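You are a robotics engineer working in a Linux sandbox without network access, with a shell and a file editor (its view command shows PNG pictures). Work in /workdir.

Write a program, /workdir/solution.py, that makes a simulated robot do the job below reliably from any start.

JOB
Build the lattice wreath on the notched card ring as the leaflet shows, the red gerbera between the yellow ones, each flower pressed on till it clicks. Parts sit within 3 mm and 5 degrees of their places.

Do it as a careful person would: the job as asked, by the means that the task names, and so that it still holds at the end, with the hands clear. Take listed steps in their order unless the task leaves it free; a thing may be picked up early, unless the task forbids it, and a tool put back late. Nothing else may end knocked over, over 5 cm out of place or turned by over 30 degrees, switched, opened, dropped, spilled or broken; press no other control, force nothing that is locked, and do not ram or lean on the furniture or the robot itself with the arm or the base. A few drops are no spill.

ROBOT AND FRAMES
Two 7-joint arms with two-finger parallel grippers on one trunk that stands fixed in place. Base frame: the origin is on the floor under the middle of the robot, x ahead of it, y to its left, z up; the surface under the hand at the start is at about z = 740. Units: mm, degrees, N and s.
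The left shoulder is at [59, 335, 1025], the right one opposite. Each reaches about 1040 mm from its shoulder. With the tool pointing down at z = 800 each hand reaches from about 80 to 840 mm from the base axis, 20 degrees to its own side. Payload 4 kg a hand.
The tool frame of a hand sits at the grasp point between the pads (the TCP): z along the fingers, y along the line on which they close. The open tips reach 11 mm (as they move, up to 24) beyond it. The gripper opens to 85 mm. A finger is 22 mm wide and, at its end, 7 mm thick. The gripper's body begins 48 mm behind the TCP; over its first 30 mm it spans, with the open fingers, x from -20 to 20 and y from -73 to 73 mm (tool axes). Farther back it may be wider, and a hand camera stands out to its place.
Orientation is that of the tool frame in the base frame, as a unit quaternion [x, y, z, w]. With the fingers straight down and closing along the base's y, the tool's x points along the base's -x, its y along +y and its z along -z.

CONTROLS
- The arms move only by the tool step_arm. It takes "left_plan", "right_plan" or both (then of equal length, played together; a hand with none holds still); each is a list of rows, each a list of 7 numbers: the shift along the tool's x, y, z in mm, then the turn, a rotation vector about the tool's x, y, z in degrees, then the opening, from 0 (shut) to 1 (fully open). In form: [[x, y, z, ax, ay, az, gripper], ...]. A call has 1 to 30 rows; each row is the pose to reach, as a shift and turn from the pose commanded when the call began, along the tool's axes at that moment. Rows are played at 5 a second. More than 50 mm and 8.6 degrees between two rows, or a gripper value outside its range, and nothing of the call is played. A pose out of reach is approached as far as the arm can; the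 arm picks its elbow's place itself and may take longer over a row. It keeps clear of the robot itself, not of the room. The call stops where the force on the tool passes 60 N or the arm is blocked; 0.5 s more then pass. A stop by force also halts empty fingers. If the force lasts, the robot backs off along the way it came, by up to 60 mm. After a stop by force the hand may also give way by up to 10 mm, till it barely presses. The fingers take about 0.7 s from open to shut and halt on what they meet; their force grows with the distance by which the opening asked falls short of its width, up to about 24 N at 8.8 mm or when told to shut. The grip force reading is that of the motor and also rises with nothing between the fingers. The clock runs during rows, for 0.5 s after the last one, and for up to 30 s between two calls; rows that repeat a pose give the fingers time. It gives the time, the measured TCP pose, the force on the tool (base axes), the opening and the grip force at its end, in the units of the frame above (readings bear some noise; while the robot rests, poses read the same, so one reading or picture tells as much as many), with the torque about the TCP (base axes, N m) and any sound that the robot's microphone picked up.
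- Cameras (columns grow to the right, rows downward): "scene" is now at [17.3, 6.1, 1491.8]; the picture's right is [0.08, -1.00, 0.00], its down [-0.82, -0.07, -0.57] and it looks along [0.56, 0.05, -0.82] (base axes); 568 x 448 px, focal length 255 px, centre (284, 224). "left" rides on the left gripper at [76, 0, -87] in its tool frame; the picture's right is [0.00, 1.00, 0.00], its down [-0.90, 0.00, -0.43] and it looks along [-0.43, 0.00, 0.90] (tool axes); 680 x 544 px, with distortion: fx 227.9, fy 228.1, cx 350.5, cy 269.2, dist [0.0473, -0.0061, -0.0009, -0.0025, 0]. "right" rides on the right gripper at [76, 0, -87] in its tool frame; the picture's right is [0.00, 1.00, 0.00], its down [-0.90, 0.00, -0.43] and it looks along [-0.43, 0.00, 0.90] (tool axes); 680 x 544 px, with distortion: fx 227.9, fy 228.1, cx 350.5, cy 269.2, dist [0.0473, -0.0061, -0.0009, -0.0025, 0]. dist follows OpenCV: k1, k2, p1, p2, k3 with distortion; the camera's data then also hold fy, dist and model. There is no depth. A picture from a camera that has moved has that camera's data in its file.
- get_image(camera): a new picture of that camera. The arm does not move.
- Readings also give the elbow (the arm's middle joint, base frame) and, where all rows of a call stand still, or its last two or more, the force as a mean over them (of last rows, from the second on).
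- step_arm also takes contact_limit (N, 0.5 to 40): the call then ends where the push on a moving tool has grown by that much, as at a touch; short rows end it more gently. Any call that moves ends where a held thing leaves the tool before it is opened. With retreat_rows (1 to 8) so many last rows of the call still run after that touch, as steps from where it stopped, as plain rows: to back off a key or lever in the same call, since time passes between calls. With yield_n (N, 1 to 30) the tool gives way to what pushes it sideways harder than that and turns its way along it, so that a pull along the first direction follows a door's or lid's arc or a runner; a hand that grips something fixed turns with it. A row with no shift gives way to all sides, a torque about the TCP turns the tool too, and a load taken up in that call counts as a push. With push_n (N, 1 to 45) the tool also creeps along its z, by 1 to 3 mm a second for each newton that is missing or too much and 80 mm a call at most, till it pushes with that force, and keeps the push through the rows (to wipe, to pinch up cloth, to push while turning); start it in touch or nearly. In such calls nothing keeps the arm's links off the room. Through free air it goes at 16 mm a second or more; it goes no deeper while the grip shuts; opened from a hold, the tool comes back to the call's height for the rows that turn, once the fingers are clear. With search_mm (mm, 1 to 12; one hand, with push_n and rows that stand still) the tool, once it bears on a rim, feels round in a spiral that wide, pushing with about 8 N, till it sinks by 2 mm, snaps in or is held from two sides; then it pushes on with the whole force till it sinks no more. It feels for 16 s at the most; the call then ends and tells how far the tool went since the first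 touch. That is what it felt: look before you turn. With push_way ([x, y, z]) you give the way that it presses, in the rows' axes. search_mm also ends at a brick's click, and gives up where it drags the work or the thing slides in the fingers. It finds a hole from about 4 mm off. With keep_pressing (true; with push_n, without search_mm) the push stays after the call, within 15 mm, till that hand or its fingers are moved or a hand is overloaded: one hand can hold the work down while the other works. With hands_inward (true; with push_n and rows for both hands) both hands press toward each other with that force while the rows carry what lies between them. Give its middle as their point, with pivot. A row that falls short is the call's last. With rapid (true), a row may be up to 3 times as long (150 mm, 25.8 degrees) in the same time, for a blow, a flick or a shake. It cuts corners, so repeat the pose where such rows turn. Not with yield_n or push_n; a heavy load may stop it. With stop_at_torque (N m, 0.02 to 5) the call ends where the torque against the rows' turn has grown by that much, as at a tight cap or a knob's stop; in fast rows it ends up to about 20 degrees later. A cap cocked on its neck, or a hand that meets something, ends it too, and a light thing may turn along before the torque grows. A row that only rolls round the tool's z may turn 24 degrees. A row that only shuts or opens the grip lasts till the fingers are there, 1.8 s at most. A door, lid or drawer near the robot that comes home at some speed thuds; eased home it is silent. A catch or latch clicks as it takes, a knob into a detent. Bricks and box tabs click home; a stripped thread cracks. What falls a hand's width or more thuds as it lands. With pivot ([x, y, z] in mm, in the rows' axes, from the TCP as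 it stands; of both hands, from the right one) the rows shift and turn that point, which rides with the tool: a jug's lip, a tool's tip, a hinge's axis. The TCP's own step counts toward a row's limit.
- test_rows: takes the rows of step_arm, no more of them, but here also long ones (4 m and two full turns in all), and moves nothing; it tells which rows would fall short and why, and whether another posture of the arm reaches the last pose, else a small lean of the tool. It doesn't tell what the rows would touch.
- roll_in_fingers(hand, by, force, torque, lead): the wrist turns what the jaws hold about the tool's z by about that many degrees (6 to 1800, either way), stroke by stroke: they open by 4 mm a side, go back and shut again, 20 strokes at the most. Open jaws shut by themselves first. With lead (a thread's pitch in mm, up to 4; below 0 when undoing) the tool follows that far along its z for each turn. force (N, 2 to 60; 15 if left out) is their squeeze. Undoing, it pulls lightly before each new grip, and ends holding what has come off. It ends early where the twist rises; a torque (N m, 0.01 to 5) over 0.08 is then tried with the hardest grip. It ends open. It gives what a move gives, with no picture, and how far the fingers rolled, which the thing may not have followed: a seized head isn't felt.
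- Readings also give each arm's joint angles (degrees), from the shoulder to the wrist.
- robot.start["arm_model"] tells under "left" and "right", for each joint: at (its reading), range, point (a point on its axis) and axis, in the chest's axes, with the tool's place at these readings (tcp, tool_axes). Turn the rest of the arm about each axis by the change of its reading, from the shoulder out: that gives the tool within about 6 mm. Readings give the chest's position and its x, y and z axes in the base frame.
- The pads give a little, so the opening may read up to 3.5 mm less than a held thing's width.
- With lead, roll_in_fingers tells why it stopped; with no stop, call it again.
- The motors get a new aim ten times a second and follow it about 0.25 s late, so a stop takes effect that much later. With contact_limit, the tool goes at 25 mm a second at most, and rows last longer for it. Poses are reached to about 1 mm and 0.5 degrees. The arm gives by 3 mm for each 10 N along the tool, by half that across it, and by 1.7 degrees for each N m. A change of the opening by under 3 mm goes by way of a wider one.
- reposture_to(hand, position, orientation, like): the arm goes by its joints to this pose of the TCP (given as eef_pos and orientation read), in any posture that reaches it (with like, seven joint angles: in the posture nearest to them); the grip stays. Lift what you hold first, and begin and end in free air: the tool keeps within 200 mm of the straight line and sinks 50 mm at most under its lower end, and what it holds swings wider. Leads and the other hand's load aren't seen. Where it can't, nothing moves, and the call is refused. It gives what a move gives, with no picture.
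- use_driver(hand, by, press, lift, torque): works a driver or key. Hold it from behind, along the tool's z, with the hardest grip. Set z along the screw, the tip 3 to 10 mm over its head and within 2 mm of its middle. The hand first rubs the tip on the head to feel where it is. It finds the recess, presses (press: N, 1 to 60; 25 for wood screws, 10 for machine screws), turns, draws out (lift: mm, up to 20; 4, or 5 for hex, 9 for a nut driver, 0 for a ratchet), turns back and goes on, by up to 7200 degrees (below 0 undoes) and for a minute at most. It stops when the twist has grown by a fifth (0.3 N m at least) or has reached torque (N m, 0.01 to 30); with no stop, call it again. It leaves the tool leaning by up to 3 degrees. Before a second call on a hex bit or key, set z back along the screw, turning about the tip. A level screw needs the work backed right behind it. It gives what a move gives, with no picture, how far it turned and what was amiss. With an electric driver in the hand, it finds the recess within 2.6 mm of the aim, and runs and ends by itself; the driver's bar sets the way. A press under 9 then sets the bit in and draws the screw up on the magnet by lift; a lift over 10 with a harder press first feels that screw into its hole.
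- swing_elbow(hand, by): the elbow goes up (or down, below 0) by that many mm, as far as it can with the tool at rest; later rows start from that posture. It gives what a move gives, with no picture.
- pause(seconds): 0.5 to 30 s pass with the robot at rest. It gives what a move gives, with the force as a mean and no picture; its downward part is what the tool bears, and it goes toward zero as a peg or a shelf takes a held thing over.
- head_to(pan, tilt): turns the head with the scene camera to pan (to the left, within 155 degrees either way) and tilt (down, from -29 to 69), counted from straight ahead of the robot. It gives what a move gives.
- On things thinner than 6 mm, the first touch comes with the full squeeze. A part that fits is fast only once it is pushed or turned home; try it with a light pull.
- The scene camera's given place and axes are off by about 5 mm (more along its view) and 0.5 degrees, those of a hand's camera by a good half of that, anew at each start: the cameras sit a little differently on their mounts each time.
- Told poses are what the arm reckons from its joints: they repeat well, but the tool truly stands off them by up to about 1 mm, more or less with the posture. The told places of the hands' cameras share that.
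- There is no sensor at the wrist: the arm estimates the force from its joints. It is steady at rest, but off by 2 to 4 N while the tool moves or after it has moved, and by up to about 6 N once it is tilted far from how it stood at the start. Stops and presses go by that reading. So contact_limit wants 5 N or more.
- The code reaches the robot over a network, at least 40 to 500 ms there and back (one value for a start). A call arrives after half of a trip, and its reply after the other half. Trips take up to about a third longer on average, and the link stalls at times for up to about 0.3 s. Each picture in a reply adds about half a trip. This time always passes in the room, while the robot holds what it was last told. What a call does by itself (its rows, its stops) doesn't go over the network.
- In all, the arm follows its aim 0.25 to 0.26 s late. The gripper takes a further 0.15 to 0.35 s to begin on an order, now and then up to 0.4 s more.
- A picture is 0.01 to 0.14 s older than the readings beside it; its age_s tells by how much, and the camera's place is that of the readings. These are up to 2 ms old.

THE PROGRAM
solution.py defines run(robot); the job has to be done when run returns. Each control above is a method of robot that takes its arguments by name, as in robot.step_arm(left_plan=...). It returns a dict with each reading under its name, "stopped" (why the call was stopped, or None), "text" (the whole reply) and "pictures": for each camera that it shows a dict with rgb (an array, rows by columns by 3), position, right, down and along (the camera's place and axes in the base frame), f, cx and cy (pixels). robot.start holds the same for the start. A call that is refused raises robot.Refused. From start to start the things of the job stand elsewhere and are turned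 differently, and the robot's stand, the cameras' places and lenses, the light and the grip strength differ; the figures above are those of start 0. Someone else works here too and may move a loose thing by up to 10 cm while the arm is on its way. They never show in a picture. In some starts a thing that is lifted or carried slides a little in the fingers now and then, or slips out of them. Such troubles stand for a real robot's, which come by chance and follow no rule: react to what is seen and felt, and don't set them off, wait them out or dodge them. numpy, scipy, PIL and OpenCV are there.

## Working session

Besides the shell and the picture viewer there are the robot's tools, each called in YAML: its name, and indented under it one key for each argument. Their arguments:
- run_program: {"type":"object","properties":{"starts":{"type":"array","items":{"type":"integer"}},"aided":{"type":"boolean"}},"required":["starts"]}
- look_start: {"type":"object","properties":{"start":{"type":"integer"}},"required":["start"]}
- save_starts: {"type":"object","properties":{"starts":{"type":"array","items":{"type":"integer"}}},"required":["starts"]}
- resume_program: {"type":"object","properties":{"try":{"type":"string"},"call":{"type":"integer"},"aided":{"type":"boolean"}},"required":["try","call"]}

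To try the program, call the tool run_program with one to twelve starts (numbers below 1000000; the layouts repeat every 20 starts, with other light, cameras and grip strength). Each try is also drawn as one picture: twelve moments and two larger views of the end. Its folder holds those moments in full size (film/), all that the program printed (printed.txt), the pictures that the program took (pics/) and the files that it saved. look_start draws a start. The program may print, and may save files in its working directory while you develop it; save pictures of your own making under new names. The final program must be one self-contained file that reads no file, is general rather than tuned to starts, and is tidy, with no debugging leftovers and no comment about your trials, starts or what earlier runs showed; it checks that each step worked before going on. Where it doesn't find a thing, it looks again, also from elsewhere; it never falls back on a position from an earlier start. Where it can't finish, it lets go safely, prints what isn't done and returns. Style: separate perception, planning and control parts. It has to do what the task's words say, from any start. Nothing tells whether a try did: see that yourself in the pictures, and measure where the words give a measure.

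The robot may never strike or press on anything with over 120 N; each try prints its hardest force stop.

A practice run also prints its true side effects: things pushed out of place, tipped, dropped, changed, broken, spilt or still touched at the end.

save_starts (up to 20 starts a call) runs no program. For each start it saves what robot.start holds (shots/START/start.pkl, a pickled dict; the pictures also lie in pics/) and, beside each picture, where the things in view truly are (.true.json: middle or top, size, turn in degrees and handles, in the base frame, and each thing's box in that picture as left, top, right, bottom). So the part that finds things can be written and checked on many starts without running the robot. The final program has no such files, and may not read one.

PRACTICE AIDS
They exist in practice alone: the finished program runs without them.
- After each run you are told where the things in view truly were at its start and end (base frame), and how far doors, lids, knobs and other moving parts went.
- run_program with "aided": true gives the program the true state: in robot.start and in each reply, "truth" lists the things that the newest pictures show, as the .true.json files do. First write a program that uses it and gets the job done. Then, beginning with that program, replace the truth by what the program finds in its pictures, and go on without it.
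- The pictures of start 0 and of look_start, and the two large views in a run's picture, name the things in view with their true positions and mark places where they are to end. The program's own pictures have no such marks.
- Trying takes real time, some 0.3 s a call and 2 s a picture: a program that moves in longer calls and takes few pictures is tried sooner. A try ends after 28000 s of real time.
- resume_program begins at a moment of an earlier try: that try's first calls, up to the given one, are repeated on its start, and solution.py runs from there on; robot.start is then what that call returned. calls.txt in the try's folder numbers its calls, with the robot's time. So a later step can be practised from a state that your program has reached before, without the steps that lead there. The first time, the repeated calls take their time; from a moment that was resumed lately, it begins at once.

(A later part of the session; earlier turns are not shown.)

```bash
cd /workdir; cat src/e_plan.py src/f_control.py
```

```text
# ======================================================================================
# Planning: tool poses for looking, gripping and placing
# ======================================================================================

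STICK_OPENING, FERN_OPENING, PLAIT_OPENING = 20.0, 28.0, 50.0
TRAVEL_HEIGHT = 108.0               # of the TCP: what it holds then clears the flowers
OUT_OF_REACH = 1000.0
SURVEY_HEIGHT = 250.0
SURVEY_PLACES = [(470, -250), (640, -330), (560, 30), (470, 330), (470, -520), (620, 300),
                 (400, 0), (470, 560)]


def tool_pose(place, yaw, lean=np.zeros(3)):
    """The tool pointing down; at yaw zero its camera is on the robot's side."""
    return Frame(np.array(place, float), turn(lean) @ turn(UP * yaw) @ TOOL_DOWN)


def yaw_and_lean(pose):
    lean = swing(-UP, pose.axes[:, 2])
    return angle_of(-(turn(-lean) @ pose.axes)[:, 0]), lean


def shoulder(hand):
    return SHOULDER * [1, SIDE[hand], 1]


def stretch(hand, pose):
    """How far the wrist would be from the shoulder."""
    return float(np.linalg.norm(pose([0, 0, -WRIST_TO_TCP]) - shoulder(hand)))


def twist(hand, pose):
    """The last joint's share of the yaw, from one end of its range; 180 is the middle."""
    outward = angle_of(pose.origin - shoulder(hand))
    return SIDE[hand] * (yaw_and_lean(pose)[0] - outward) % 360


def unwound_yaw(hand, pose):
    """The pose's yaw, counted so that turning between two never crosses the joint's stop."""
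    return angle_of(pose.origin - shoulder(hand)) + SIDE[hand] * twist(hand, pose)


def strain(hand, pose):
    """A cost: near zero for an easy pose, OUT_OF_REACH and more for an impossible one."""
    reach, off_middle = stretch(hand, pose), abs(twist(hand, pose) - 180)
    return (OUT_OF_REACH * (not ARM_FOLDED < reach < ARM_SPAN or off_middle > 165)
            + 0.3 * max(0, reach - 640, 320 - reach) + 1.5 * max(0, off_middle - 130)
            + 3 * np.linalg.norm(yaw_and_lean(pose)[1]))


def leaflet_distance(leaflet, points):
    """How far the nearest of these points is from the leaflet and its stand."""
    if leaflet is None:
        return np.inf
    x, y, z = np.moveaxis(leaflet.inverse()(points), -1, 0)
    c, s, _ = heading(LEAFLET_LEAN)
    return np.max([z * s - x * c, np.abs(y) - LEAFLET_WIDTH / 2, z - LEAFLET_HEIGHT], axis=0).min()


def crowding(leaflet, pose, opening):
    """A cost for bringing the fingers, their knuckles or the camera near the leaflet."""
    half, tip = opening / 2, tip_reach(opening)
    outline = [(x, way * y, z) for way in (-1, 1) for xs, y, z in
               (((-12, 12), half + 9, tip), ((-20, 20), half + 34, tip - 50), ((-45, 100), 30, -78))
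               for x in xs]
    return 10 * max(0, 12 - leaflet_distance(leaflet, pose(outline)))


def within_reach(hand, pose, pivot, axis=None):
    """The pose, leant about the pivot by as little as brings it within the arm's reach."""
    if axis is None:
        axis = unit(np.cross(UP, pose.origin - shoulder(hand)))
    for angle in sorted(np.arange(-30.0, 31), key=abs):
        leant = pose.turned_about(pivot, axis * angle)
        if stretch(hand, leant.moved(UP * 30)) < ARM_SPAN - 4:
            return leant
    return pose


def look_pose(hand, eye, height, yaw):
    """The tool at this height with its camera over the point eye, or as near as it gets."""
    pose = tool_pose(at_height(eye + heading(yaw) * CAMERA_PLACE[0], height), yaw)
    while stretch(hand, pose) < ARM_FOLDED + 5:
        pose = pose.moved([5, 0, 0])
    return within_reach(hand, pose, pose.origin)


def survey_pose(hand, place):
    yaw = 90.0 * SIDE[hand]
    return look_pose(hand, at_height(place, 0) - heading(yaw) * 40, SURVEY_HEIGHT, yaw)


def rest_pose(hand):
    return tool_pose(at_height([380, 500 * SIDE[hand]], SURVEY_HEIGHT), 90.0 * SIDE[hand])


def nearer_hand(place):
    return "left" if place[1] > 0 else "right"


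def calibration_poses(hand, middle):
    """Views of the ring from all round, near and far."""
    outward = angle_of(middle - shoulder(hand))
    poses = []
    for turned, height, ahead in ((45, 150, 30), (110, 85, -25), (170, 170, 35),
                                  (230, 85, -25), (295, 130, 20)):
        yaw = outward + SIDE[hand] * turned
        poses.append(tool_pose(at_height(middle + heading(yaw) * ahead, height), yaw))
    return poses


def inspection_poses(hand, part, yaw, leaflet, other_side):
    """Two poses from which to measure a part: to its side, and over it."""
    def cost(pose):
        hidden = leaflet_distance(leaflet, np.linspace(pose(CAMERA_PLACE), part.ends, 20)[:-1]) < 0
        return (strain(hand, pose) + crowding(leaflet, pose, FULL_OPENING) + 200 * hidden
                + 0.2 * pose.origin[0])

    height, back = (185.0, 60) if part.family == "stick" else (85.0, 36)
    eye = part.place - heading(yaw) * back
    best, other = sorted((look_pose(hand, eye + heading(yaw + way) * (40 + height / 2), height, yaw)
                          for way in (-90, 90)), key=cost)
    return (other if other_side and cost(other) < cost(best) + 100 else best,
            look_pose(hand, eye, height, yaw))


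@dataclass
class Grasp:
    pose: Frame
    opening: float                  # on the way in
    width: float                    # once the fingers hold the part
    cost: float


def finger_clutter(view, pose, width, opening):
    """How much of the room for the open fingers and their knuckles isn't over bare table."""
    def share(across, depth):
        points = [[[x, y, depth] for x in range(-14, 15, 2)] for y in (*across, *-across)]
        bare, clear = view.sample(pose(points), view.bare, view.clear)
        return float((clear - bare).mean())

    return (share(np.arange(width / 2 + 3, opening / 2 + 11), tip_reach(width) - 4)
            + 0.3 * share(opening / 2 + np.arange(15.0, 40, 3), tip_reach(width) - 45))


def grasp_at(hand, tips, yaw, width, opening, view=None, lean=0.0, up=UP, may_roll=True):
    """The grasp that has the finger tips at this point once they hold the part.

    The tool stands along the part's up. It leans from there toward the robot by the given
    angle, and further if its reach needs it.
    """
    first = tool_pose(tips + up * tip_reach(width), yaw, swing(UP, up))
    first = first.turned_about(tips, [0, -lean, 0])
    poses = [within_reach(hand, first, tips, first.axes[:, 1])]
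    if may_roll:
        poses.append(within_reach(hand, first, tips))
    costs = [strain(hand, pose) + 300 * abs(pose.axes[:, 1] @ up) for pose in poses]
    pose = poses[int(np.argmin(costs))]
    dip = 6 * abs(pose.axes[2, 0]) + (width / 2 + 7) * abs(pose.axes[2, 1])
    pose = pose.moved(UP * max(0, TABLE + 0.3 + dip - tips[2]))
    clutter = finger_clutter(view, pose, width, opening) if view else 0
    return Grasp(pose, opening, width, min(costs) + 200 * clutter)


def plan_grasp(hand, part, seats, leaflet, view=None, lean=0.0):
    """The easiest grasp for taking a stick, fern or flower to one of these seats.

    The view, from where the hand is now, shows what is in the way of the fingers.
    """
    if part.family == "stick":
        # Off the middle, so that one end shows under the hand's camera, and best so that
        # the fingers will come down between the sticks of the first layer.
        costs = {56: 0, 44: 25, 68: 30, 36: 40} if part.kind == "long" else {20: 0, 32: 25, 44: 30, 54: 20}
        options = [(part.frame([way * offset, 0, 0]) - UP * 5,
                    angle_of(-way * part.frame.axes[:, 0]), cost)
                   for way in (1, -1) for offset, cost in costs.items()]
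        width, opening = 2 * STICK_RADIUS, STICK_OPENING
    elif part.kind == "fern":
        # By the collar, and best with the leaf under the hand's camera.
        options = [(part.frame(UP * 4.5) - UP * 3, part.frame.yaw + way, cost)
                   for way, cost in ((180, 0), (0, 60))]
        width, opening = 2 * COLLAR_RADIUS, FERN_OPENING
    else:
        options = [(part.place + UP * 8, yaw, 0) for yaw in np.arange(0, 360, 15.0)]
        width = 2 * FLOWER_RADIUS[part.kind]
        opening = width + 16
    grasps = []
    for tips, yaw, cost in options:
        for more in (0, 8, 16):
            grasp = grasp_at(hand, tips, yaw, width, opening, view, lean + more)
            to_tool = held_frame(grasp.pose, part).inverse()
            crowded = crowding(leaflet, grasp.pose, opening)
            grasp.cost += (cost + crowded + 0.02 * abs(twist(hand, grasp.pose) - 100)
                           + 0.5 * min(strain(hand, seat @ to_tool) for seat in seats))
            if view:
                grasp.cost += 0.05 * abs(wrap(yaw - yaw_and_lean(view.tool)[0]))
            grasps.append(grasp)
            if not crowded:
                break
    return min(grasps, key=lambda grasp: grasp.cost)


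def plan_plait_grasp(hand, plait, ring, view):
    """A grasp across the plait's rim, on the side of the ring that faces this arm."""
    grasps = []
    for angle in np.arange(0, 360, 7.5):
        if np.abs(wrap(angle - np.array(PEG_ANGLES))).min() < 12:
            continue
        tips = plait(heading(angle) * PEG_CIRCLE + UP * 2.5)
        for way in (-90, 90):
            grasp = grasp_at(hand, tips, plait.yaw + angle + way, PLAIT_WIDTH, PLAIT_OPENING,
                             view, up=plait.axes[:, 2], may_roll=False)
            grasp.cost += (strain(hand, ring @ plait.inverse() @ grasp.pose)
                           + 0.3 * abs(wrap(ring.yaw + angle - 135 * SIDE[hand]))
                           + 0.02 * abs(twist(hand, grasp.pose) - 100))
            grasps.append(grasp)
    return min(grasps, key=lambda grasp: grasp.cost)


def observer_pose(hand, ring, holder):
    """Where the free hand watches the eyelets that are far from the holding hand."""
    pegs = ring(PEGS)
    far = pegs[level_distance(pegs, holder.origin) > 150].mean(axis=0) - ring.origin
    return look_pose(hand, ring.origin + unit(far) * 75, 135, angle_of(far))


def held_frame(tool, part):
    """A part's frame in the tool, once the pads have centred it and squared it up."""
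    held = tool.inverse() @ part.frame
    if part.kind == "plait":
        return held
    if part.family == "stick":
        along = held.axes[:, 0] * np.sign(held.axes[0, 0])
        pitch, spin = np.degrees(np.arctan2(-along[2], along[0])), 0.0
    else:
        pitch = np.degrees(np.arctan2(-held.axes[0, 2], -held.axes[2, 2]))
        spin = -held.yaw if part.kind == "fern" else 0.0
    return Frame(held.origin * [1, 0, 1], turn([0, pitch, 0]) @ turn([180, 0, 0]) @ turn(UP * spin))


def spun(frame, angles):
    return [frame @ Frame.level([0, 0, 0], angle) for angle in angles]


def easiest_seat(hand, seats, held, tool_now):
    """The index of the seat at which the arm has it easiest with the held part."""
    poses = [seat @ held.inverse() for seat in seats]
    return int(np.argmin([strain(hand, pose) + 0.05 * abs(twist(hand, pose) - twist(hand, tool_now))
                          for pose in poses]))


def fern_seat(peg):
    return Frame.level(PEGS[peg] + UP * (RING_HEIGHT + PLAIT_HEIGHT),
                       PEG_ANGLES[peg] + FERN_TURNS[peg])


def flower_seat(peg):
    """Turned so that the hand's camera is over the lattice."""
    return Frame.level(PEGS[peg] + UP * FLOWER_SEAT, PEG_ANGLES[peg] + 180)


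def free_place(view, hand, near, ring, room=72.0):
    """A bare spot on the table that this hand reaches with ease, or None."""
    grid = view.footprint(0, 0.25)
    bare = ndimage.median_filter(view.sample(grid.points, view.bare), 2) > 0.5
    good = ndimage.distance_transform_edt(np.pad(bare, 1))[1:-1, 1:-1] > room * grid.scale
    good &= level_distance(grid.points, ring.origin) > RING_OUTER
    good &= np.abs(level_distance(grid.points, shoulder(hand)) - 480) < 170
    spots = grid.points[good]
    return spots[level_distance(spots, near).argmin()] if len(spots) else None


# ======================================================================================
# Control: one arm with its gripper and camera
# ======================================================================================

class Setback(Exception):
    """A step didn't work; it is worth another look and another try."""


class Dropped(Setback):
    def __init__(self, place):
        super().__init__("it slipped out of the fingers")
        self.place = place


class Blocked(Setback):
    """The fingers met something on their way down."""


class RingLost(Setback):
    """The ring isn't where it was."""


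class Unfinished(Exception):
    """The job can't go on."""


class Arm:
    READING_NOISE = np.diag([0.45] * 3 + [0.25] * 3) ** 2
    TOUCH_FORCE = 7.0

    def __init__(self, robot, hand):
        self.robot, self.hand, self.reply = robot, hand, robot.start
        self.mount, self.height_error = np.zeros(6), 0.0
        self.opening = FULL_OPENING
        self.held = None            # the part in the fingers, its frame in the tool's axes
        self.grasp = None
        self.heard = ""
        self._restart_aim()

    @property
    def measured(self):
        place = np.array(self.reply[f"{self.hand}_eef_pos"]) - UP * self.height_error
        return Frame(place, Rotation.from_quat(self.reply[f"{self.hand}_orientation"]).as_matrix())

    @property
    def width(self):
        return float(np.clip(self.reply[f"{self.hand}_gripper_width"], 0, FULL_OPENING))

    @property
    def yaw(self):
        return yaw_and_lean(self.aim)[0]

    @property
    def twist_excess(self):
        """By how much the last joint is turned farther than the tool's pose suggests."""
        return 180 - self.reply[f"{self.hand}_joint angles"][6] - twist(self.hand, self.aim)

    @property
    def clicked(self):
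        return "snap" in self.heard or "click" in self.heard

    def _restart_aim(self):
        self.aim, self._doubt = self.measured, self.READING_NOISE.copy()

    def _advance_aim(self, pose, settled):
        """Rows count from the commanded pose, which isn't told: a filter keeps track of it."""
        carry = np.eye(6)
        carry[:3, 3:] = np.cross(np.eye(3), np.radians(pose.origin - self.aim.origin)).T
        self._doubt = carry @ self._doubt @ carry.T + 0.01 * self.READING_NOISE
        self.aim = pose
        if not settled:
            return
        error = np.r_[self.measured.origin - pose.origin,
                      turn_vector(self.measured.axes @ pose.axes.T)]
        if np.abs(error).max() < 2.5:
            gain = self._doubt @ np.linalg.inv(self._doubt + self.READING_NOISE)
            self.aim = pose.moved(*np.split(gain @ error, 2))
            self._doubt = self._doubt - gain @ self._doubt
        else:
            self._restart_aim()

    def _play(self, poses, free=True, **options):
        """Plays poses as rows. Gives why the arm stopped early, or None."""
        while poses:
            turns = [np.linalg.norm(turn_vector(self.aim.axes.T @ p.axes)) for p in poses[:30]]
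            count = next((k for k, angle in enumerate(turns) if angle > 165), len(turns))
            batch, poses = poses[:count], poses[count:]
            steps = [self.aim.inverse() @ pose for pose in batch]
            rows = [[*map(float, step.origin), *map(float, turn_vector(step.axes)),
                     self.opening / FULL_OPENING] for step in steps]
            self.reply = self.robot.step_arm(**{f"{self.hand}_plan": rows}, **options)
            self.heard += str(self.reply.get("heard") or "")
            if self.reply["stopped"] or "out of reach" in self.reply["text"]:
                self._restart_aim()
                return self.reply["stopped"] or "out of reach"
            self._advance_aim(batch[-1], free and not poses)
        return None

    def _path(self, waypoints, step):
        def numbers(pose):
            return np.r_[pose.origin, unwound_yaw(self.hand, pose), yaw_and_lean(pose)[1]]

        poses, a = [], numbers(self.aim)
        a[3] += 360 * SIDE[self.hand] * round(self.twist_excess / 360)
        for b in map(numbers, waypoints):
            if abs(b[3] - a[3]) > 350:
                b[3] = a[3] + wrap(b[3] - a[3])
            count = max(1, np.linalg.norm(b[:3] - a[:3]) / step, np.linalg.norm(b[3:] - a[3:]) / 7.6)
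            poses += [tool_pose(v[:3], v[3], v[4:])
                      for v in np.linspace(a, b, int(np.ceil(count)) + 1)[1:]]
            a = b
        return poses

    def move(self, *waypoints, step=45.0):
        """Straight moves through free air."""
        poses = self._path(waypoints, step)
        stopped = self._play(poses + poses[-1:])
        if stopped == "out of reach":
            self.raise_elbow()
            poses = self._path(waypoints[-2:], step)
            stopped = self._play(poses + poses[-1:])
        self.check_hold()
        if stopped:
            raise Setback(stopped)

    def raise_elbow(self):
        """With the elbow at its highest, the wrist has its whole range."""
        self.reply = self.robot.swing_elbow(hand=self.hand, by=150)
        self._doubt = self._doubt + self.READING_NOISE
        self._advance_aim(self.aim, True)

    def raised(self, pose, height):
        lifted = pose.moved(UP * max(0, TABLE + height - pose.origin[2]))
        return within_reach(self.hand, lifted, lifted.origin)

    def travel(self, pose, opening=None, height=TRAVEL_HEIGHT):
        """Up, across and down to a pose; an empty hand takes this opening on the way."""
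        if opening is not None:
            self.opening = opening
        over = [self.raised(p, height) for p in (self.aim, pose) if p.origin[2] < TABLE + height - 3]
        self.move(*over, pose, step=35.0 if self.held else 45.0)
        if not self.held and abs(wrap(self.twist_excess)) > 25:
            self.raise_elbow()

    def feel(self, pose, force=TOUCH_FORCE):
        """Goes slowly to a pose, or till it meets something. Gives how far short it ended."""
        self._play(self._path([pose], 4.5), free=False, contact_limit=force)
        self.check_hold()
        return float(self.measured.origin[2] - pose.origin[2])

    def set_fingers(self, opening):
        self.opening = opening
        self._play([self.aim], free=False)

    def look(self):
        picture = self.robot.get_image(camera=self.hand)["pictures"][self.hand]
        return View(picture, self.mount, self.height_error, self.width)

    def touch_table(self, place):
        """Feels for the table with shut fingers, and counts heights from there."""
        contact = tool_pose(at_height(place, tip_reach(0)), self.yaw)
        self.travel(contact.moved(UP * 25), opening=0.0)
        self.feel(contact.moved(-UP * 25))
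        if not self.reply["stopped"]:
            raise Setback("the table isn't where it should be")
        error = self.measured.origin[2] - contact.origin[2]
        self.height_error += error
        self.aim = self.aim.moved(-UP * error)

    def grip(self, part, grasp):
        """Comes down on a part, grips it and checks that it is between the fingers."""
        self.opening, self.heard = grasp.opening, ""
        self.move(self.raised(grasp.pose, grasp.pose.origin[2] - TABLE + 55),
                  grasp.pose.moved(UP * 22), step=35.0)
        if self.feel(grasp.pose) > 3.5:
            raise Blocked("something is in the way of the fingers")
        self.set_fingers(0.0)
        if abs(self.width - grasp.width) > 3.5:
            gripped = self.width
            self.set_fingers(grasp.opening)
            raise Setback(f"the fingers closed to {gripped:.0f} mm, not {grasp.width:.0f}")
        self.held, self.grasp = Part(part.kind, held_frame(self.measured, part)), grasp

    def lift(self):
        self.move(self.aim.moved(UP * 25), step=12.0)

    def carrying_to(self, frame):
        """The tool's pose that has the held part at this frame."""
        return frame @ self.held.frame.inverse()

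    def check_hold(self):
        if self.held and self.width < 0.5 * self.grasp.width and not self.clicked:
            self.held, self.opening = None, self.grasp.opening
            raise Dropped(self.aim.origin)

    def put_down(self, pose):
        self.travel(pose.moved(UP * 30))
        self.feel(pose.moved(UP * 0.5))
        self.release()

    def release(self):
        """Opens the fingers and takes them straight up."""
        self.held = None
        self.set_fingers(self.grasp.opening)
        self.move(self.aim.moved(UP * 35), step=18.0)
```

```bash
cd /workdir; cat src/g_job.py src/dev.py
```

```text
# ======================================================================================
# The job
# ======================================================================================

TRIES = 12
MISREADINGS = (ValueError, IndexError, cv2.error)       # what an odd picture may raise
FINDERS = {"stick": find_sticks, "fern": find_ferns, "flower": find_flowers}
MEASURERS = {"stick": measure_stick, "fern": measure_fern, "flower": measure_flower}


class Job:
    def __init__(self, robot):
        self.robot = robot
        self.arms = {hand: Arm(robot, hand) for hand in SIDE}
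        self.ring = self.leaflet = None
        self.filled = []            # the slots that have their stick
        self.plait_on = False
        self.ferns, self.flowers = [], []       # the pegs that have theirs
        self.loose = []             # parts that were seen lying about
        self.tried = []             # those that the present step has gone for
        self.astray = None          # about where a part was lost sight of
        self.lean = 0.0             # of the next grasp, if an upright one had no room

    # ----- the steps, in the leaflet's order -------------------------------------------

    def build(self):
        self.attempt("the first look", self.look_round)
        for hand in SIDE:
            self.attempt(f"the set-up of the {hand} hand", self.set_up, hand)
        for slot in SLOTS:
            self.attempt(f"a {slot.kind} stick", self.lay_stick, slot)
        self.attempt("the plait", self.lay_plait)
        for _ in FERN_TURNS:
            self.attempt("a fern", self.add_fern)
        for peg, colour in FLOWER_COLOURS.items():
            self.attempt(f"a {colour} flower", self.add_flower, peg)

    def attempt(self, what, step, *arguments):
        self.tried, self.astray, self.lean = [], None, 0.0
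        ring_lost = False
        for _ in range(TRIES):
            try:
                if ring_lost:
                    self.find_ring_again()
                    ring_lost = False
                return step(*arguments)
            except (Setback, self.robot.Refused, *MISREADINGS) as trouble:
                print(f"Trouble with {what}: {trouble}")
                ring_lost = ring_lost or isinstance(trouble, RingLost)
                if isinstance(trouble, Dropped):
                    self.astray = trouble.place
                if isinstance(trouble, Blocked):
                    self.lean = (self.lean + 8) % 24
                self.empty_hands()
        raise Unfinished(f"{what} failed {TRIES} times")

    def missing(self):
        counts = {"sticks": len(SLOTS) - len(self.filled), "plait": 1 - self.plait_on,
                  "ferns": len(FERN_TURNS) - len(self.ferns),
                  "flowers": len(FLOWER_COLOURS) - len(self.flowers)}
        return ", ".join(f"{name}: {count}" for name, count in counts.items() if count)

    # ----- hands -----------------------------------------------------------------------

    def rest(self, hand):
        arm, pose = self.arms[hand], rest_pose(hand)
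        if np.linalg.norm(arm.aim.origin - pose.origin) > 20:
            arm.travel(pose)

    def use(self, hand):
        """This hand's arm, with the other one out of the way."""
        for other in SIDE:
            if other != hand:
                self.rest(other)
        return self.arms[hand]

    def empty_hands(self):
        """Puts what a hand still holds back where it was taken from."""
        for arm in self.arms.values():
            if arm.held:
                try:
                    arm.put_down(arm.grasp.pose)
                except (Setback, self.robot.Refused) as trouble:
                    print(f"Trouble putting it back: {trouble}")
                    self.astray = arm.aim.origin

    def withdraw(self):
        self.empty_hands()
        for hand in SIDE:
            try:
                self.rest(hand)
            except (Setback, self.robot.Refused) as trouble:
                print(f"Trouble taking the {hand} hand away: {trouble}")

    # ----- finding things --------------------------------------------------------------

    def overviews(self, near):
        """Views from high over the table, beginning at the given place."""
        places = [p for p in SURVEY_PLACES if level_distance(p, near[:2]) > 60]
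        places.sort(key=lambda place: level_distance(place, near[:2]))
        for place in [near] + places:
            arm = self.use(nearer_hand(place))
            arm.travel(survey_pose(arm.hand, place), FULL_OPENING)
            view = arm.look()
            if self.ring:
                for finder in FINDERS.values():
                    self.remember(part for part in finder(view) if not self.is_built_in(part, view))
            yield view

    def head_views(self):
        for hand in SIDE:
            self.rest(hand)
        for pan in (10, -20):
            self.robot.head_to(pan=pan, tilt=55)
            yield View(self.robot.get_image(camera="scene")["pictures"]["scene"])

    @staticmethod
    def search(spotter, views):
        """Goes from view to view till the spotter finds its thing."""
        found = next(filter(None, map(spotter, views)), None)
        if not found:
            raise Setback("it is nowhere to be seen")
        return found

    def remember(self, parts):
        for part in parts:
            twins = [other for other in self.loose if part.is_at(other)]
            if part.kind != "stick" or all(other.kind == "stick" for other in twins):
                self.loose = [other for other in self.loose if other not in twins] + [part]

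    def is_built_in(self, part, view):
        """Whether a part that seems to lie on the table is one of the wreath's."""
        if part.family == "stick":
            built = [self.ring @ slot.frame for slot in self.filled]
        elif part.family == "fern":
            built = [self.ring @ fern_seat(peg) for peg in self.ferns]
        else:
            built = [self.ring @ flower_seat(peg) for peg in self.flowers]
        height = part.place[2] - TABLE
        return any(part.is_at(Part(part.kind, Frame(seen_at(view, frame.origin, height), frame.axes),
                                   200)) for frame in built)

    def candidates(self, kind):
        """The loose parts of a kind; looks for them if none is known or one went astray."""
        def known(*kinds):
            return [part for part in self.loose
                    if part.kind in kinds and sum(map(part.is_at, self.tried)) < 4]

        if self.astray is None and known(kind):
            return known(kind)
        usual = {"stick": 0, "fern": 2, "flower": 3}[family_of(kind)]
        near = np.array(SURVEY_PLACES[usual] if self.astray is None else self.astray[:2])
        before, astray, self.astray = list(self.loose), self.astray is not None, None
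        for _ in self.overviews(near):
            parts = known(kind, family_of(kind))
            strays = [part for part in parts if astray and not any(map(part.is_at, before))
                      and level_distance(part.middle[:2], near) < 110]
            if parts:
                return strays or parts
        self.tried = []
        raise Setback("none is to be seen")

    def choose(self, kind, seats):
        """The arm and the part for which the job is easiest."""
        def cost(choice):
            hand, part = choice
            return (plan_grasp(hand, part, seats, self.leaflet).cost + 40 * (part.kind != kind)
                    + 0.1 * level_distance(part.place, shoulder(hand))
                    + 0.3 * level_distance(part.place, self.ring.origin)
                    + 25 * sum(map(part.is_at, self.tried)))

        hand, part = min(((hand, part) for part in self.candidates(kind) for hand in SIDE), key=cost)
        return self.use(hand), part

    def inspect(self, arm, guess, seats):
        """Measures a part from close by. Gives it and the two views."""
        grasp = plan_grasp(arm.hand, guess, seats, self.leaflet)
        side, over = inspection_poses(arm.hand, guess, yaw_and_lean(grasp.pose)[0], self.leaflet,
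                                      other_side=sum(map(guess.is_at, self.tried)) % 2)
        self.loose = [part for part in self.loose if not part.is_at(guess)]
        self.tried.append(guess)
        self.astray = guess.place
        arm.travel(side, FULL_OPENING if guess.family == "stick" else 60.0)
        aside = arm.look()
        arm.move(over)
        above = arm.look()
        part = MEASURERS[guess.family](above, aside, guess)
        if not part:
            raise Setback("it isn't where it was seen")
        return part, above, aside

    def grip(self, arm, part, seats, view):
        arm.grip(part, plan_grasp(arm.hand, part, seats, self.leaflet, view, self.lean))

    def watch_ring(self, arm):
        """Takes a picture, and the ring's place from it."""
        view = arm.look()
        if not self.update_ring(view):
            raise RingLost("the ring isn't where it was")
        return view

    def update_ring(self, view):
        fit = locate_ring(view, self.ring, self.filled)
        if fit:
            self.ring = Frame.level(at_height(fit[0](UP * 15), 0), fit[0].yaw)
        return bool(fit)

    def find_ring_again(self):
        if not any(map(self.update_ring, self.overviews(self.ring.origin))):
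            raise RingLost("the ring is nowhere to be seen")
        self.loose = []

    def on_ring(self, seats):
        return [self.ring @ seat for seat in seats]

    # ----- step 1: the ring ------------------------------------------------------------

    def look_round(self):
        """Finds the leaflet, which stands tall enough to be in the hands' way."""
        self.leaflet = next(filter(None, map(spot_leaflet, self.head_views())), None)

    def set_up(self, hand):
        """Finds the ring, feels the table in it, and learns how the hand's camera sits."""
        wide_views = chain(self.head_views(), self.overviews(SURVEY_PLACES[2]))
        guess, self.ring = self.ring or self.search(spot_ring, wide_views), None
        arm = self.use(hand)
        arm.travel(calibration_poses(hand, guess.origin)[0], FULL_OPENING)
        fit = sight_ring(arm.look(), guess)
        if not fit:
            raise Setback("the ring doesn't show from close by")
        arm.touch_table(fit[0].origin)
        views = []
        for pose in calibration_poses(hand, fit[0].origin):
            arm.travel(pose, FULL_OPENING, height=85)
            views.append(arm.look())
        result = calibrate_mount(views, guess)
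        if not result:
            raise Setback("the views of the ring don't agree")
        arm.mount, self.ring = result[0], turn_to_pegs(views, result[1])

    # ----- steps 2 and 3: the lattice --------------------------------------------------

    def fetch_stick(self, kind, seats):
        """Picks up a stick of this kind, first taking off any fern that lies on it."""
        kinds_left = {slot.kind for slot in SLOTS if slot not in self.filled}
        for _ in range(TRIES):
            arm, guess = self.choose(kind, seats)
            stick, above, aside = self.inspect(arm, guess, seats)
            fell_on_ring = segment_distance(self.ring.origin, *stick.ends) < RING_OUTER
            if fell_on_ring or (stick.kind == "stick" and kinds_left == {kind}):
                stick.kind = kind
            covered = covered_points(above, stick)
            ferns = [fern for view in (above, aside) if len(covered) > 2
                     for fern in find_ferns(view) if segment_distance(covered, *fern.ends).min() < 22]
            if stick.kind == kind and not ferns:
                self.grip(arm, stick, seats, above)
                arm.lift()
                return arm
            self.remember([stick])
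            if ferns:
                self.set_aside(ferns[0])
            self.astray = None
        raise Setback("none lies free")

    def measure_held_stick(self, arm, seat):
        """Holds the stick back over its seat, so that its end shows against the table."""
        half = STICK_LENGTH[arm.held.kind] / 2
        waiting = arm.carrying_to((self.ring @ seat).moved(UP * 62))
        eye, end = waiting(CAMERA_PLACE), (waiting @ arm.held.frame)([half, 0, 0])
        behind = eye + (end - eye) * (eye[2] - TABLE - LAYER_HEIGHT[0]) / (eye[2] - end[2])
        along = (self.ring @ seat).axes[:, 0]
        arm.travel(waiting.moved(along * (1.5 * NOTCH_PITCH - (behind - self.ring.origin) @ along)),
                   height=90)
        view = self.watch_ring(arm)
        reach = held_stick_end(view, Part(arm.held.kind, view.tool @ arm.held.frame))
        if reach is None:
            raise Setback("its end doesn't show")
        arm.held.frame = arm.held.frame @ Frame.level([reach - half, 0, 0], 0)

    def lay_stick(self, slot):
        seats = spun(slot.frame, (0, 180))
        arm = self.fetch_stick(slot.kind, self.on_ring(seats))
        seat = seats[easiest_seat(arm.hand, self.on_ring(seats), arm.held.frame, arm.aim)]
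        for _ in range(3):
            self.measure_held_stick(arm, seat)
            seated = arm.carrying_to(self.ring @ seat)
            arm.move(seated.moved(UP * 58), seated.moved(UP * 22), step=30.0)
            if arm.feel(seated.moved(UP * 1.2)) < 4:
                break
        else:
            raise Setback("it doesn't go into its notches")
        self.astray = self.ring.origin
        arm.release()
        sides = [(self.ring @ seat)([15, way * 115, 0]) for way in (-1, 1)]
        eye = min(sides, key=lambda p: level_distance(p, self.ring.origin)
                  + 0.1 * level_distance(p, shoulder(arm.hand)))
        arm.travel(look_pose(arm.hand, eye, 110, arm.yaw), 0.0, height=90)
        if not stick_is_seated(self.watch_ring(arm), self.ring, slot):
            raise Setback("it doesn't lie in its notches")
        self.filled.append(slot)

    # ----- step 4: the plait -----------------------------------------------------------

    def inspect_plait(self, guess):
        """Measures the plait from two places. Gives the arm, the frame and the last view."""
        # The two pegs that stand apart, between which the plait is best held, are on the left.
        arm = self.use(nearer_hand(guess.origin + [0, 250, 0]))
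        views = []
        for shift in (65, -65):
            arm.travel(survey_pose(arm.hand, guess.origin + [shift, 0, 0]), FULL_OPENING)
            views.append(arm.look())
        plait = measure_plait(views, spot_plait(views[-1]) or guess)
        if not plait:
            raise Setback("its eyelets don't show")
        return arm, plait, views[-1]

    def eyelet_sightings(self, arm, plait, reach):
        """The eyelets in a new picture, in the axes of the ring as that picture shows it."""
        view = self.watch_ring(arm)
        to_ring = self.ring.inverse()
        return [(local, to_ring(view.camera.origin), to_ring(point))
                for local, point in find_eyelets(view, plait, reach)], view

    def lower_plait(self, arm):
        """Lines the held plait up over the pegs, as both hands see it, and lays it down."""
        observer = next(other for other in self.arms.values() if other is not arm)

        def tool_at(height):
            return arm.carrying_to(self.ring.moved(UP * height))

        observer.travel(observer_pose(observer.hand, self.ring, tool_at(0)), FULL_OPENING)
        self.watch_ring(observer)
        arm.travel(tool_at(PEG_HEIGHT + 16), height=100)
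        for _ in range(6):
            far, _ = self.eyelet_sightings(observer, arm.aim @ arm.held.frame, 12)
            near, view = self.eyelet_sightings(arm, arm.aim @ arm.held.frame, 12)
            if len(far) < 2:
                raise Setback("its eyelets don't show over the ring")
            tool = self.ring.inverse() @ view.tool
            plait, _ = fit_plait(far + near, tool @ arm.held.frame, tool([0, 0, 18]),
                                 [0.1, 0.1, 0.5, 0.3, 0.3, 0.05])
            arm.held.frame = tool.inverse() @ plait
            if level_distance(plait(PEGS), PEGS).max() < 1.2 and plait.tilt < 1.0:
                break
            arm.move(tool_at(PEG_HEIGHT + 12), tool_at(PEG_HEIGHT + 7), step=5.0)
        if arm.feel(tool_at(RING_HEIGHT + 1.5)) > 4:
            raise Setback("it doesn't go onto the pegs")
        arm.release()

    def lay_plait(self):
        near = SURVEY_PLACES[3] if self.astray is None else self.astray
        guess = self.search(spot_plait, self.overviews(near))
        for _ in range(3):
            self.astray = guess.origin
            arm, plait, view = self.inspect_plait(guess)
            if level_distance(plait.origin, self.ring.origin) < 20:
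                self.update_ring(view)
            if np.linalg.norm(plait(PEGS) - self.ring(PEGS + UP * RING_HEIGHT), axis=1).max() < 6:
                self.plait_on = True
                return
            arm.grip(Part("plait", plait), plan_plait_grasp(arm.hand, plait, self.ring, view))
            arm.lift()
            self.lower_plait(arm)
            guess = self.ring
        raise Setback("it doesn't lie on the ring")

    # ----- steps 5 and 6: ferns and flowers --------------------------------------------

    def fetch_for_peg(self, kind, seats):
        """Picks up a fern or flower. Gives the arm and the index of the seat for it."""
        seats = self.on_ring(seats)
        arm, guess = self.choose(kind, seats)
        part, above, _ = self.inspect(arm, guess, seats)
        self.grip(arm, part, seats, above)
        self.locate_held(arm, arm.look(), height_known=True)
        arm.lift()
        return arm, easiest_seat(arm.hand, seats, arm.held.frame, arm.aim)

    @staticmethod
    def locate_held(arm, view, height_known):
        centred = Frame(arm.held.place * [1, 0, 1], arm.held.frame.axes)
        frame = measure_held(view, Part(arm.held.kind, view.tool @ centred), height_known)
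        if not frame:
            raise Setback("it doesn't show between the fingers")
        arm.held.frame = view.tool.inverse() @ frame

    def push_onto_peg(self, arm, seat, depth, force):
        """Lowers the held fern or flower over its peg, to this depth under its seat."""
        def tool_at(lift, aside=0.0):
            pose = arm.carrying_to(self.ring @ seat.moved(UP * lift))
            return pose.moved(pose.axes[:, 0] * aside)

        to_top = PEG_HEIGHT - seat.origin[2]
        arm.travel(tool_at(to_top + 18))
        height_felt = False
        for aside in (0.0, 0.0, 2.5, -2.5):
            self.locate_held(arm, self.watch_ring(arm), height_felt)
            arm.move(tool_at(to_top + 13, aside), tool_at(to_top + 7, aside), step=7.0)
            short = arm.feel(tool_at(-depth, aside), force) - depth
            if arm.clicked or short < 4:
                return
            if abs(short - to_top) < 7:     # it stands on the peg, which tells how low it hangs
                arm.held.frame = arm.held.frame @ Frame.level(UP * (to_top - short), 0)
                height_felt = True
            arm.move(arm.aim.moved(UP * (to_top + 15 - min(short, to_top))), step=8.0)
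        raise Setback("it doesn't go onto its peg")

    def set_aside(self, guess):
        """Moves a fern to a bare spot on the table."""
        hand = min(SIDE, key=lambda hand: plan_grasp(hand, guess, [guess.frame], self.leaflet).cost)
        spots = (free_place(view, hand, guess.place, self.ring)
                 for view in self.overviews(guess.place))
        spot = next((spot for spot in spots if spot is not None), None)
        if spot is None:
            raise Setback("there is no room to put a fern down")
        places = [frame @ Frame.level([-45, 0, 1], 0)
                  for frame in spun(Frame.level(spot, 0), (-90, 90))]
        arm = self.use(hand)
        fern, above, _ = self.inspect(arm, guess, places)
        self.grip(arm, fern, places, above)
        arm.lift()
        place = places[easiest_seat(hand, places, arm.held.frame, arm.aim)]
        arm.put_down(arm.carrying_to(place))
        self.remember([Part("fern", place)])

    def add_fern(self):
        pegs = [peg for peg in FERN_TURNS if peg not in self.ferns]
        arm, choice = self.fetch_for_peg("fern", map(fern_seat, pegs))
        self.push_onto_peg(arm, fern_seat(pegs[choice]), -1.0, Arm.TOUCH_FORCE)
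        self.astray = arm.aim.origin
        arm.release()
        self.straighten_fern(arm, pegs[choice])
        self.ferns.append(pegs[choice])

    def straighten_fern(self, arm, peg):
        """Checks that the leaf points its way, and turns the fern on its peg if it doesn't."""
        for _ in range(3):
            over = (self.ring @ fern_seat(peg))([45, 0, 0]) - heading(arm.yaw) * 15
            arm.travel(look_pose(arm.hand, over, 110, arm.yaw), FULL_OPENING)
            view = self.watch_ring(arm)
            seat = self.ring @ fern_seat(peg)
            frame, match = fit_leaf([view], seat, False)
            if match < 0.5:
                break
            if abs(wrap(frame.yaw - seat.yaw)) < 2.5:
                return
            self.grip(arm, Part("fern", frame.moved(UP * 2)), [seat], view)
            arm.feel(arm.carrying_to(seat.moved(UP * 3)))
            arm.release()
        raise Setback("it doesn't lie as it should")

    def add_flower(self, peg):
        seats = spun(flower_seat(peg), range(-60, 61, 15))
        arm, choice = self.fetch_for_peg(FLOWER_COLOURS[peg], seats)
        self.push_onto_peg(arm, seats[choice], 6.0, 12.0)
        if not arm.clicked:
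            arm.feel(arm.aim.moved(-UP * 8), 15.0)
        if not arm.clicked:
            raise Setback("it didn't click")
        self.flowers.append(peg)
        arm.release()


def run(robot):
    job = Job(robot)
    try:
        job.build()
        print("The wreath is built.")
    except Exception as reason:
        print(f"Stopped: {reason}. Not in place are {job.missing()}.")
    finally:
        job.withdraw()


# ---------------- development only ----------------
import pickle as _pk, traceback as _tb, sys as _sys
np.set_printoptions(suppress=True, precision=2, linewidth=200)
_run = run
_LOG = []
class _Spy:
    def __init__(s, r): s.r = r; s.start = r.start; s.Refused = r.Refused; s.n = 0; s.truth = r.start.get('truth'); s.t = 0
    def __getattr__(s, k):
        def f(**kw):
            r = getattr(s.r, k)(**kw); s.n += 1; s.truth = r.get('truth'); s.t = r.get('clock', s.t)
            if r.get('stopped') or r.get('heard'): print(f'  #{s.n}', k, r.get('stopped'), r.get('heard'), [(r.get(h + '_eef_pos'), r.get(h + '_gripper_width')) for h in SIDE if h + '_plan' in kw])
            if k == 'swing_elbow': print(f'  #{s.n} swing', kw, r[kw['hand'] + '_joint angles'], round(twist(kw['hand'], _J.arms[kw['hand']].aim)))
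            odd = {a: b for a, b in r.items() if a not in s.start and 'stopped' not in a and 'allow' not in a and 'mean' not in a and a not in ('taken', 'heard')}
            if odd: print(f'  #{s.n} ODD', odd)
            return r
        return f
def _true(kind, p):
    T = [t for t in (_S.truth or []) if kind in t['name']]
    if not T: return ''
    t = min(T, key=lambda t: np.linalg.norm(np.array(t['centre']) - p))
    return f"true-est {np.array(t['centre']) - p} yaw {t['yaw']} tilt {t['tilt']}"
def _mid(k, f): return f({'stick': [0, 0, 0], 'fern': [46.5, 0, 4.5], 'plait': [0, 0, 7], 'short': [0, 0, 0], 'long': [0, 0, 0]}.get(k, [0, 0, 11]))
def _hook(c, name, after=None, before=None):
    o = getattr(c, name)
    def f(*a, **k):
        if before: before(*a)
        r = o(*a, **k)
        if after: after(r, *a)
        return r
    setattr(c, name, f)
def _look(v, arm):
    st = [f.name for f in _tb.extract_stack() if f.name not in ('f', '_look', 'run', 'build', 'attempt')][-3:]
    fr = lambda f: (f.origin, f.axes)
    _LOG.append(dict(n=_S.n, hand=arm.hand, told=v.told.origin + UP * arm.height_error, aim=fr(arm.aim), meas=fr(arm.measured), mount=arm.mount, he=arm.height_error, w=arm.width, where=st, truth=_S.truth,
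                     ring=_J.ring and fr(_J.ring), filled=len(_J.filled), held=arm.held and (arm.held.kind, fr(arm.held.frame)), guess=getattr(_J, '_g', None)))
def _insp0(j, arm, g, *a): j._g = (g.kind, (g.frame.origin, g.frame.axes), g.length)
def _insp(r, j, arm, g, *a):
    p = r[0]; print(f'  #{_S.n} seen {arm.hand} {p.kind} {p.place} yaw {p.frame.yaw:.1f} tilt {p.frame.tilt:.1f} L {p.length:.1f}', _true(p.kind, _mid(p.kind, p.frame)))
def _held(tag, arm):
    if arm.held:
        f = arm.measured @ arm.held.frame; k = arm.held.kind
        print(f'  #{_S.n} {tag} {k} in hand {arm.held.frame.origin} w {arm.width} off aim {arm.measured.origin - arm.aim.origin} yaw {f.yaw:.1f} tilt {f.tilt:.1f} tw {twist(arm.hand, arm.aim):.0f} q7 {arm.reply[arm.hand + "_joint angles"][6]}', _true(k, _mid(k, f)))
def _init(r, j, robot):
    global _J; _J = j
_hook(Arm, 'look', _look); _hook(Job, 'inspect', _insp, _insp0); _hook(Job, '__init__', _init)
_hook(Arm, 'lift', lambda r, arm, *a: _held('picked', arm)); _hook(Arm, 'feel', before=lambda arm, *a: _held('lower', arm)); _hook(Arm, 'release', before=lambda arm, *a: _held('release', arm))
_hook(Job, 'set_up', lambda r, j, h: print(f'  #{_S.n} mount', h, j.arms[h].mount, 'he %.2f' % j.arms[h].height_error))
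_hook(Job, 'attempt', lambda r, j, what, *a: j.ring and print(f'#{_S.n} t={_S.t} done {what}; ring {j.ring.origin[:2]} {j.ring.yaw:.2f}', _true('ring', j.ring(UP * 26))))
_hook(Job, 'inspect_plait', lambda r, j, g: print(f'  #{_S.n} plait', r[1].origin, 'yaw %.1f tilt %.1f' % (r[1].yaw, r[1].tilt), _true('plait', r[1](UP * 7)), 'off seat %.1f' % np.linalg.norm(r[1](PEGS) - j.ring(PEGS + UP * 20), axis=1).max()))
_fp = fit_plait
def fit_plait(s, p, pv, st):
    r = _fp(s, p, pv, st)
    if st[0] == 0.1: print(f'  #{_S.n} align n {len(s)} off {level_distance(r[0](PEGS), PEGS)} tilt {r[0].tilt:.2f} miss {r[1].max():.2f}')
    return r
_att = Job.attempt
def _attempt(j, what, *a):
    try: _att(j, what, *a)
    except Unfinished as e:
        if 'fern' not in what and 'flower' not in what: raise
        print('Trouble: GAVE UP', what)
Job.attempt = _attempt
_DROP = globals().get('_DROP', {}); _rng = np.random.default_rng()
_travel = Arm.travel
def _dtravel(arm, pose, *a, **k):
    if arm.held and level_distance(arm.aim.origin, pose.origin) > 60 and _rng.random() < _DROP.get(arm.held.family, 0):
        h = k.get('height', TRAVEL_HEIGHT)
        P = arm._path([arm.raised(p, h) for p in (arm.aim, pose)] + [pose], 35.0)[:20]; n = _rng.integers(1, len(P))
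        P = P[:n + 2]; st = [arm.aim.inverse() @ p for p in P]
        arm.reply = _S.step_arm(**{arm.hand + '_plan': [[*map(float, s.origin), *map(float, turn_vector(s.axes)), 0.0 if i < n else min(1, (arm.grasp.width + 14) / 85)] for i, s in enumerate(st)]})
        print(f'  #{_S.n} FORCED DROP of {arm.held.kind} at {P[-1].origin}')
        arm._restart_aim(); arm._play([arm.aim], free=False); arm.held = None
        raise Dropped(arm.aim.origin)
    return _travel(arm, pose, *a, **k)
Arm.travel = _dtravel
def run(robot):
    global _S
    _S = _Spy(robot)
    try: _run(_S)
    except Exception: print(_tb.format_exc())
    _pk.dump(_LOG, open('log.pkl', 'wb'))
    print(' ' * 3000)
```

```bash
cd /workdir; cat tmp/tl.py; cat tmp/t24.py; ls runs | tr '\n' ' '
```

```text
import pickle,json,time,glob,os,sys
from sol import *
import sol
from cam import load,save,loadpic
np.set_printoptions(suppress=True,precision=2,linewidth=200)
def start(s):
    d=pickle.load(open(f'../shots/{s}/start.pkl','rb'));T={}
    for c in ['scene','left','right']:
        for t in json.load(open(f'../shots/{s}/pics/000_{c}.true.json'))['things']: T[(t['name'],tuple(t['centre']))]=t
    return {c:View(p,opening=None if c=='scene' else 85) for c,p in d['pictures'].items()},list(T.values())
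def named(T,n): return [t for t in T if n in t['name']]
def tile(I,n):
    I=[np.dstack([i]*3) if i.ndim==2 else i for i in I];I=[(np.clip(i,0,1)*255).astype(np.uint8) if i.dtype!=np.uint8 else i for i in I]
    I+=[I[0]*0]*(-len(I)%n);return np.vstack([np.hstack(I[i:i+n]) for i in range(0,len(I),n)])
def looks(run):
    """list of dicts with 'view' (lazy) for a run folder"""
    d=sorted(glob.glob(f'../runs/{run}*'),key=len)[0]
    L=pickle.load(open(d+'/log.pkl','rb'))
    F={h:sorted([f for f in glob.glob(d+f'/pics/*_{h}.png') if not f.split('/')[-1].startswith('000')],key=lambda f:int(f.split('/')[-1].split('_')[0])) for h in SIDE}
    k={h:0 for h in SIDE}
    for l in L:
        h=l['hand']
        j=k[h]
        while j<len(F[h]) and np.abs(np.array(json.load(open(F[h][j][:-4]+'.json'))['position'])-l['told']).max()>0.2: j+=1
        if j<len(F[h]): l['file']=F[h][j];k[h]=j+1
        else: l['file']=None
    return {l['n']:l for l in L}
def V(l): return View(loadpic(l['file']),l['mount'],l['he'],l['w'])
def G(l): k,f,n=l['guess'];return Part(k,Frame(*f),n)
def RG(l): return Frame(*l['ring'])
def draw(v,P,im=None,c=(255,0,0),s=1):
    im=cv2.resize(v.rgb,None,fx=s,fy=s,interpolation=cv2.INTER_CUBIC) if im is None else im
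    px=(v.project(np.array(P,float))+.5)*s-.5
    for p in px.reshape(-1,2): cv2.circle(im,tuple((p*16).round().astype(int)),24,c,-1,cv2.LINE_AA,4)
    return im
def tstick(t):
    L=STICK_LENGTH['long' if 'long' in t['name'] else 'short'];c=np.array(t['centre'],float);h=heading(float(t['yaw']));return c-h*L/2,c+h*L/2
from tl import *
I=[]
for run in sys.argv[2:]:
    L=looks(run);seen=[]
    for n,l in L.items():
        if not(l['file'] and 'inspect' in l['where'] and n-2 in L and 'inspect' in L[n-2]['where'] and l['guess'][0] in FLOWER_RADIUS): continue
        g=G(l)
        if sum(level_distance(g.place,s)<25 for s in seen)>1: continue
        seen.append(g.place)
        a,b=V(l),V(L[n-2]);t=time.time();p=measure_flower(a,b,g);d=sol.DBG
        plain=p and p.frame.tilt==0 and p.place[2]<741
        if plain: print('%s %.2f/%.2f/%d'%(g.kind[0],*d[:3]),end=' | ');continue
        print('\n',run,n,g.kind,'%.2f/%.2f/%d %s'%d,p and (p.place,round(p.frame.tilt)),'%.1fs'%(time.time()-t))
        for v in (a,b):
            im=draw(v,p.frame(np.vstack([heading(np.arange(0,360,20.))*FLOWER_RADIUS[g.kind]+UP*19.2,[[0,0,0]]])),c=(0,0,255),s=2) if p else draw(v,[g.place],s=2)
            c=(v.project(g.place+UP*19)*2).astype(int);im=cv2.getRectSubPix(im,(150,150),(int(c[0]),int(c[1])));cv2.putText(im,f'{run[9:]} #{n} {p and round(p.frame.tilt)}',(2,12),0,.45,(255,255,255),1);I.append(im)
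if I: save(sys.argv[1],tile(I,12))
002_start1 003_start0 004_start0 005_start0 006_start0 007_start0 008_start0 009_start0 009_start19 010_start0 010_start12 010_start14 010_start2 010_start3 010_start5 010_start8 010_start9 011_start1 011_start2 011_start4 011_start5 011_start6 011_start8 012_start10 012_start11 012_start13 012_start15 012_start17 012_start18 012_start4 012_start7 013_start10 013_start11 013_start13 013_start15 013_start17 013_start18 013_start4 013_start7 014_start20 014_start21 014_start22 014_start23 014_start24 014_start25 014_start26 014_start27 014_start28 014_start29 014_start30 014_start31 # notes
```

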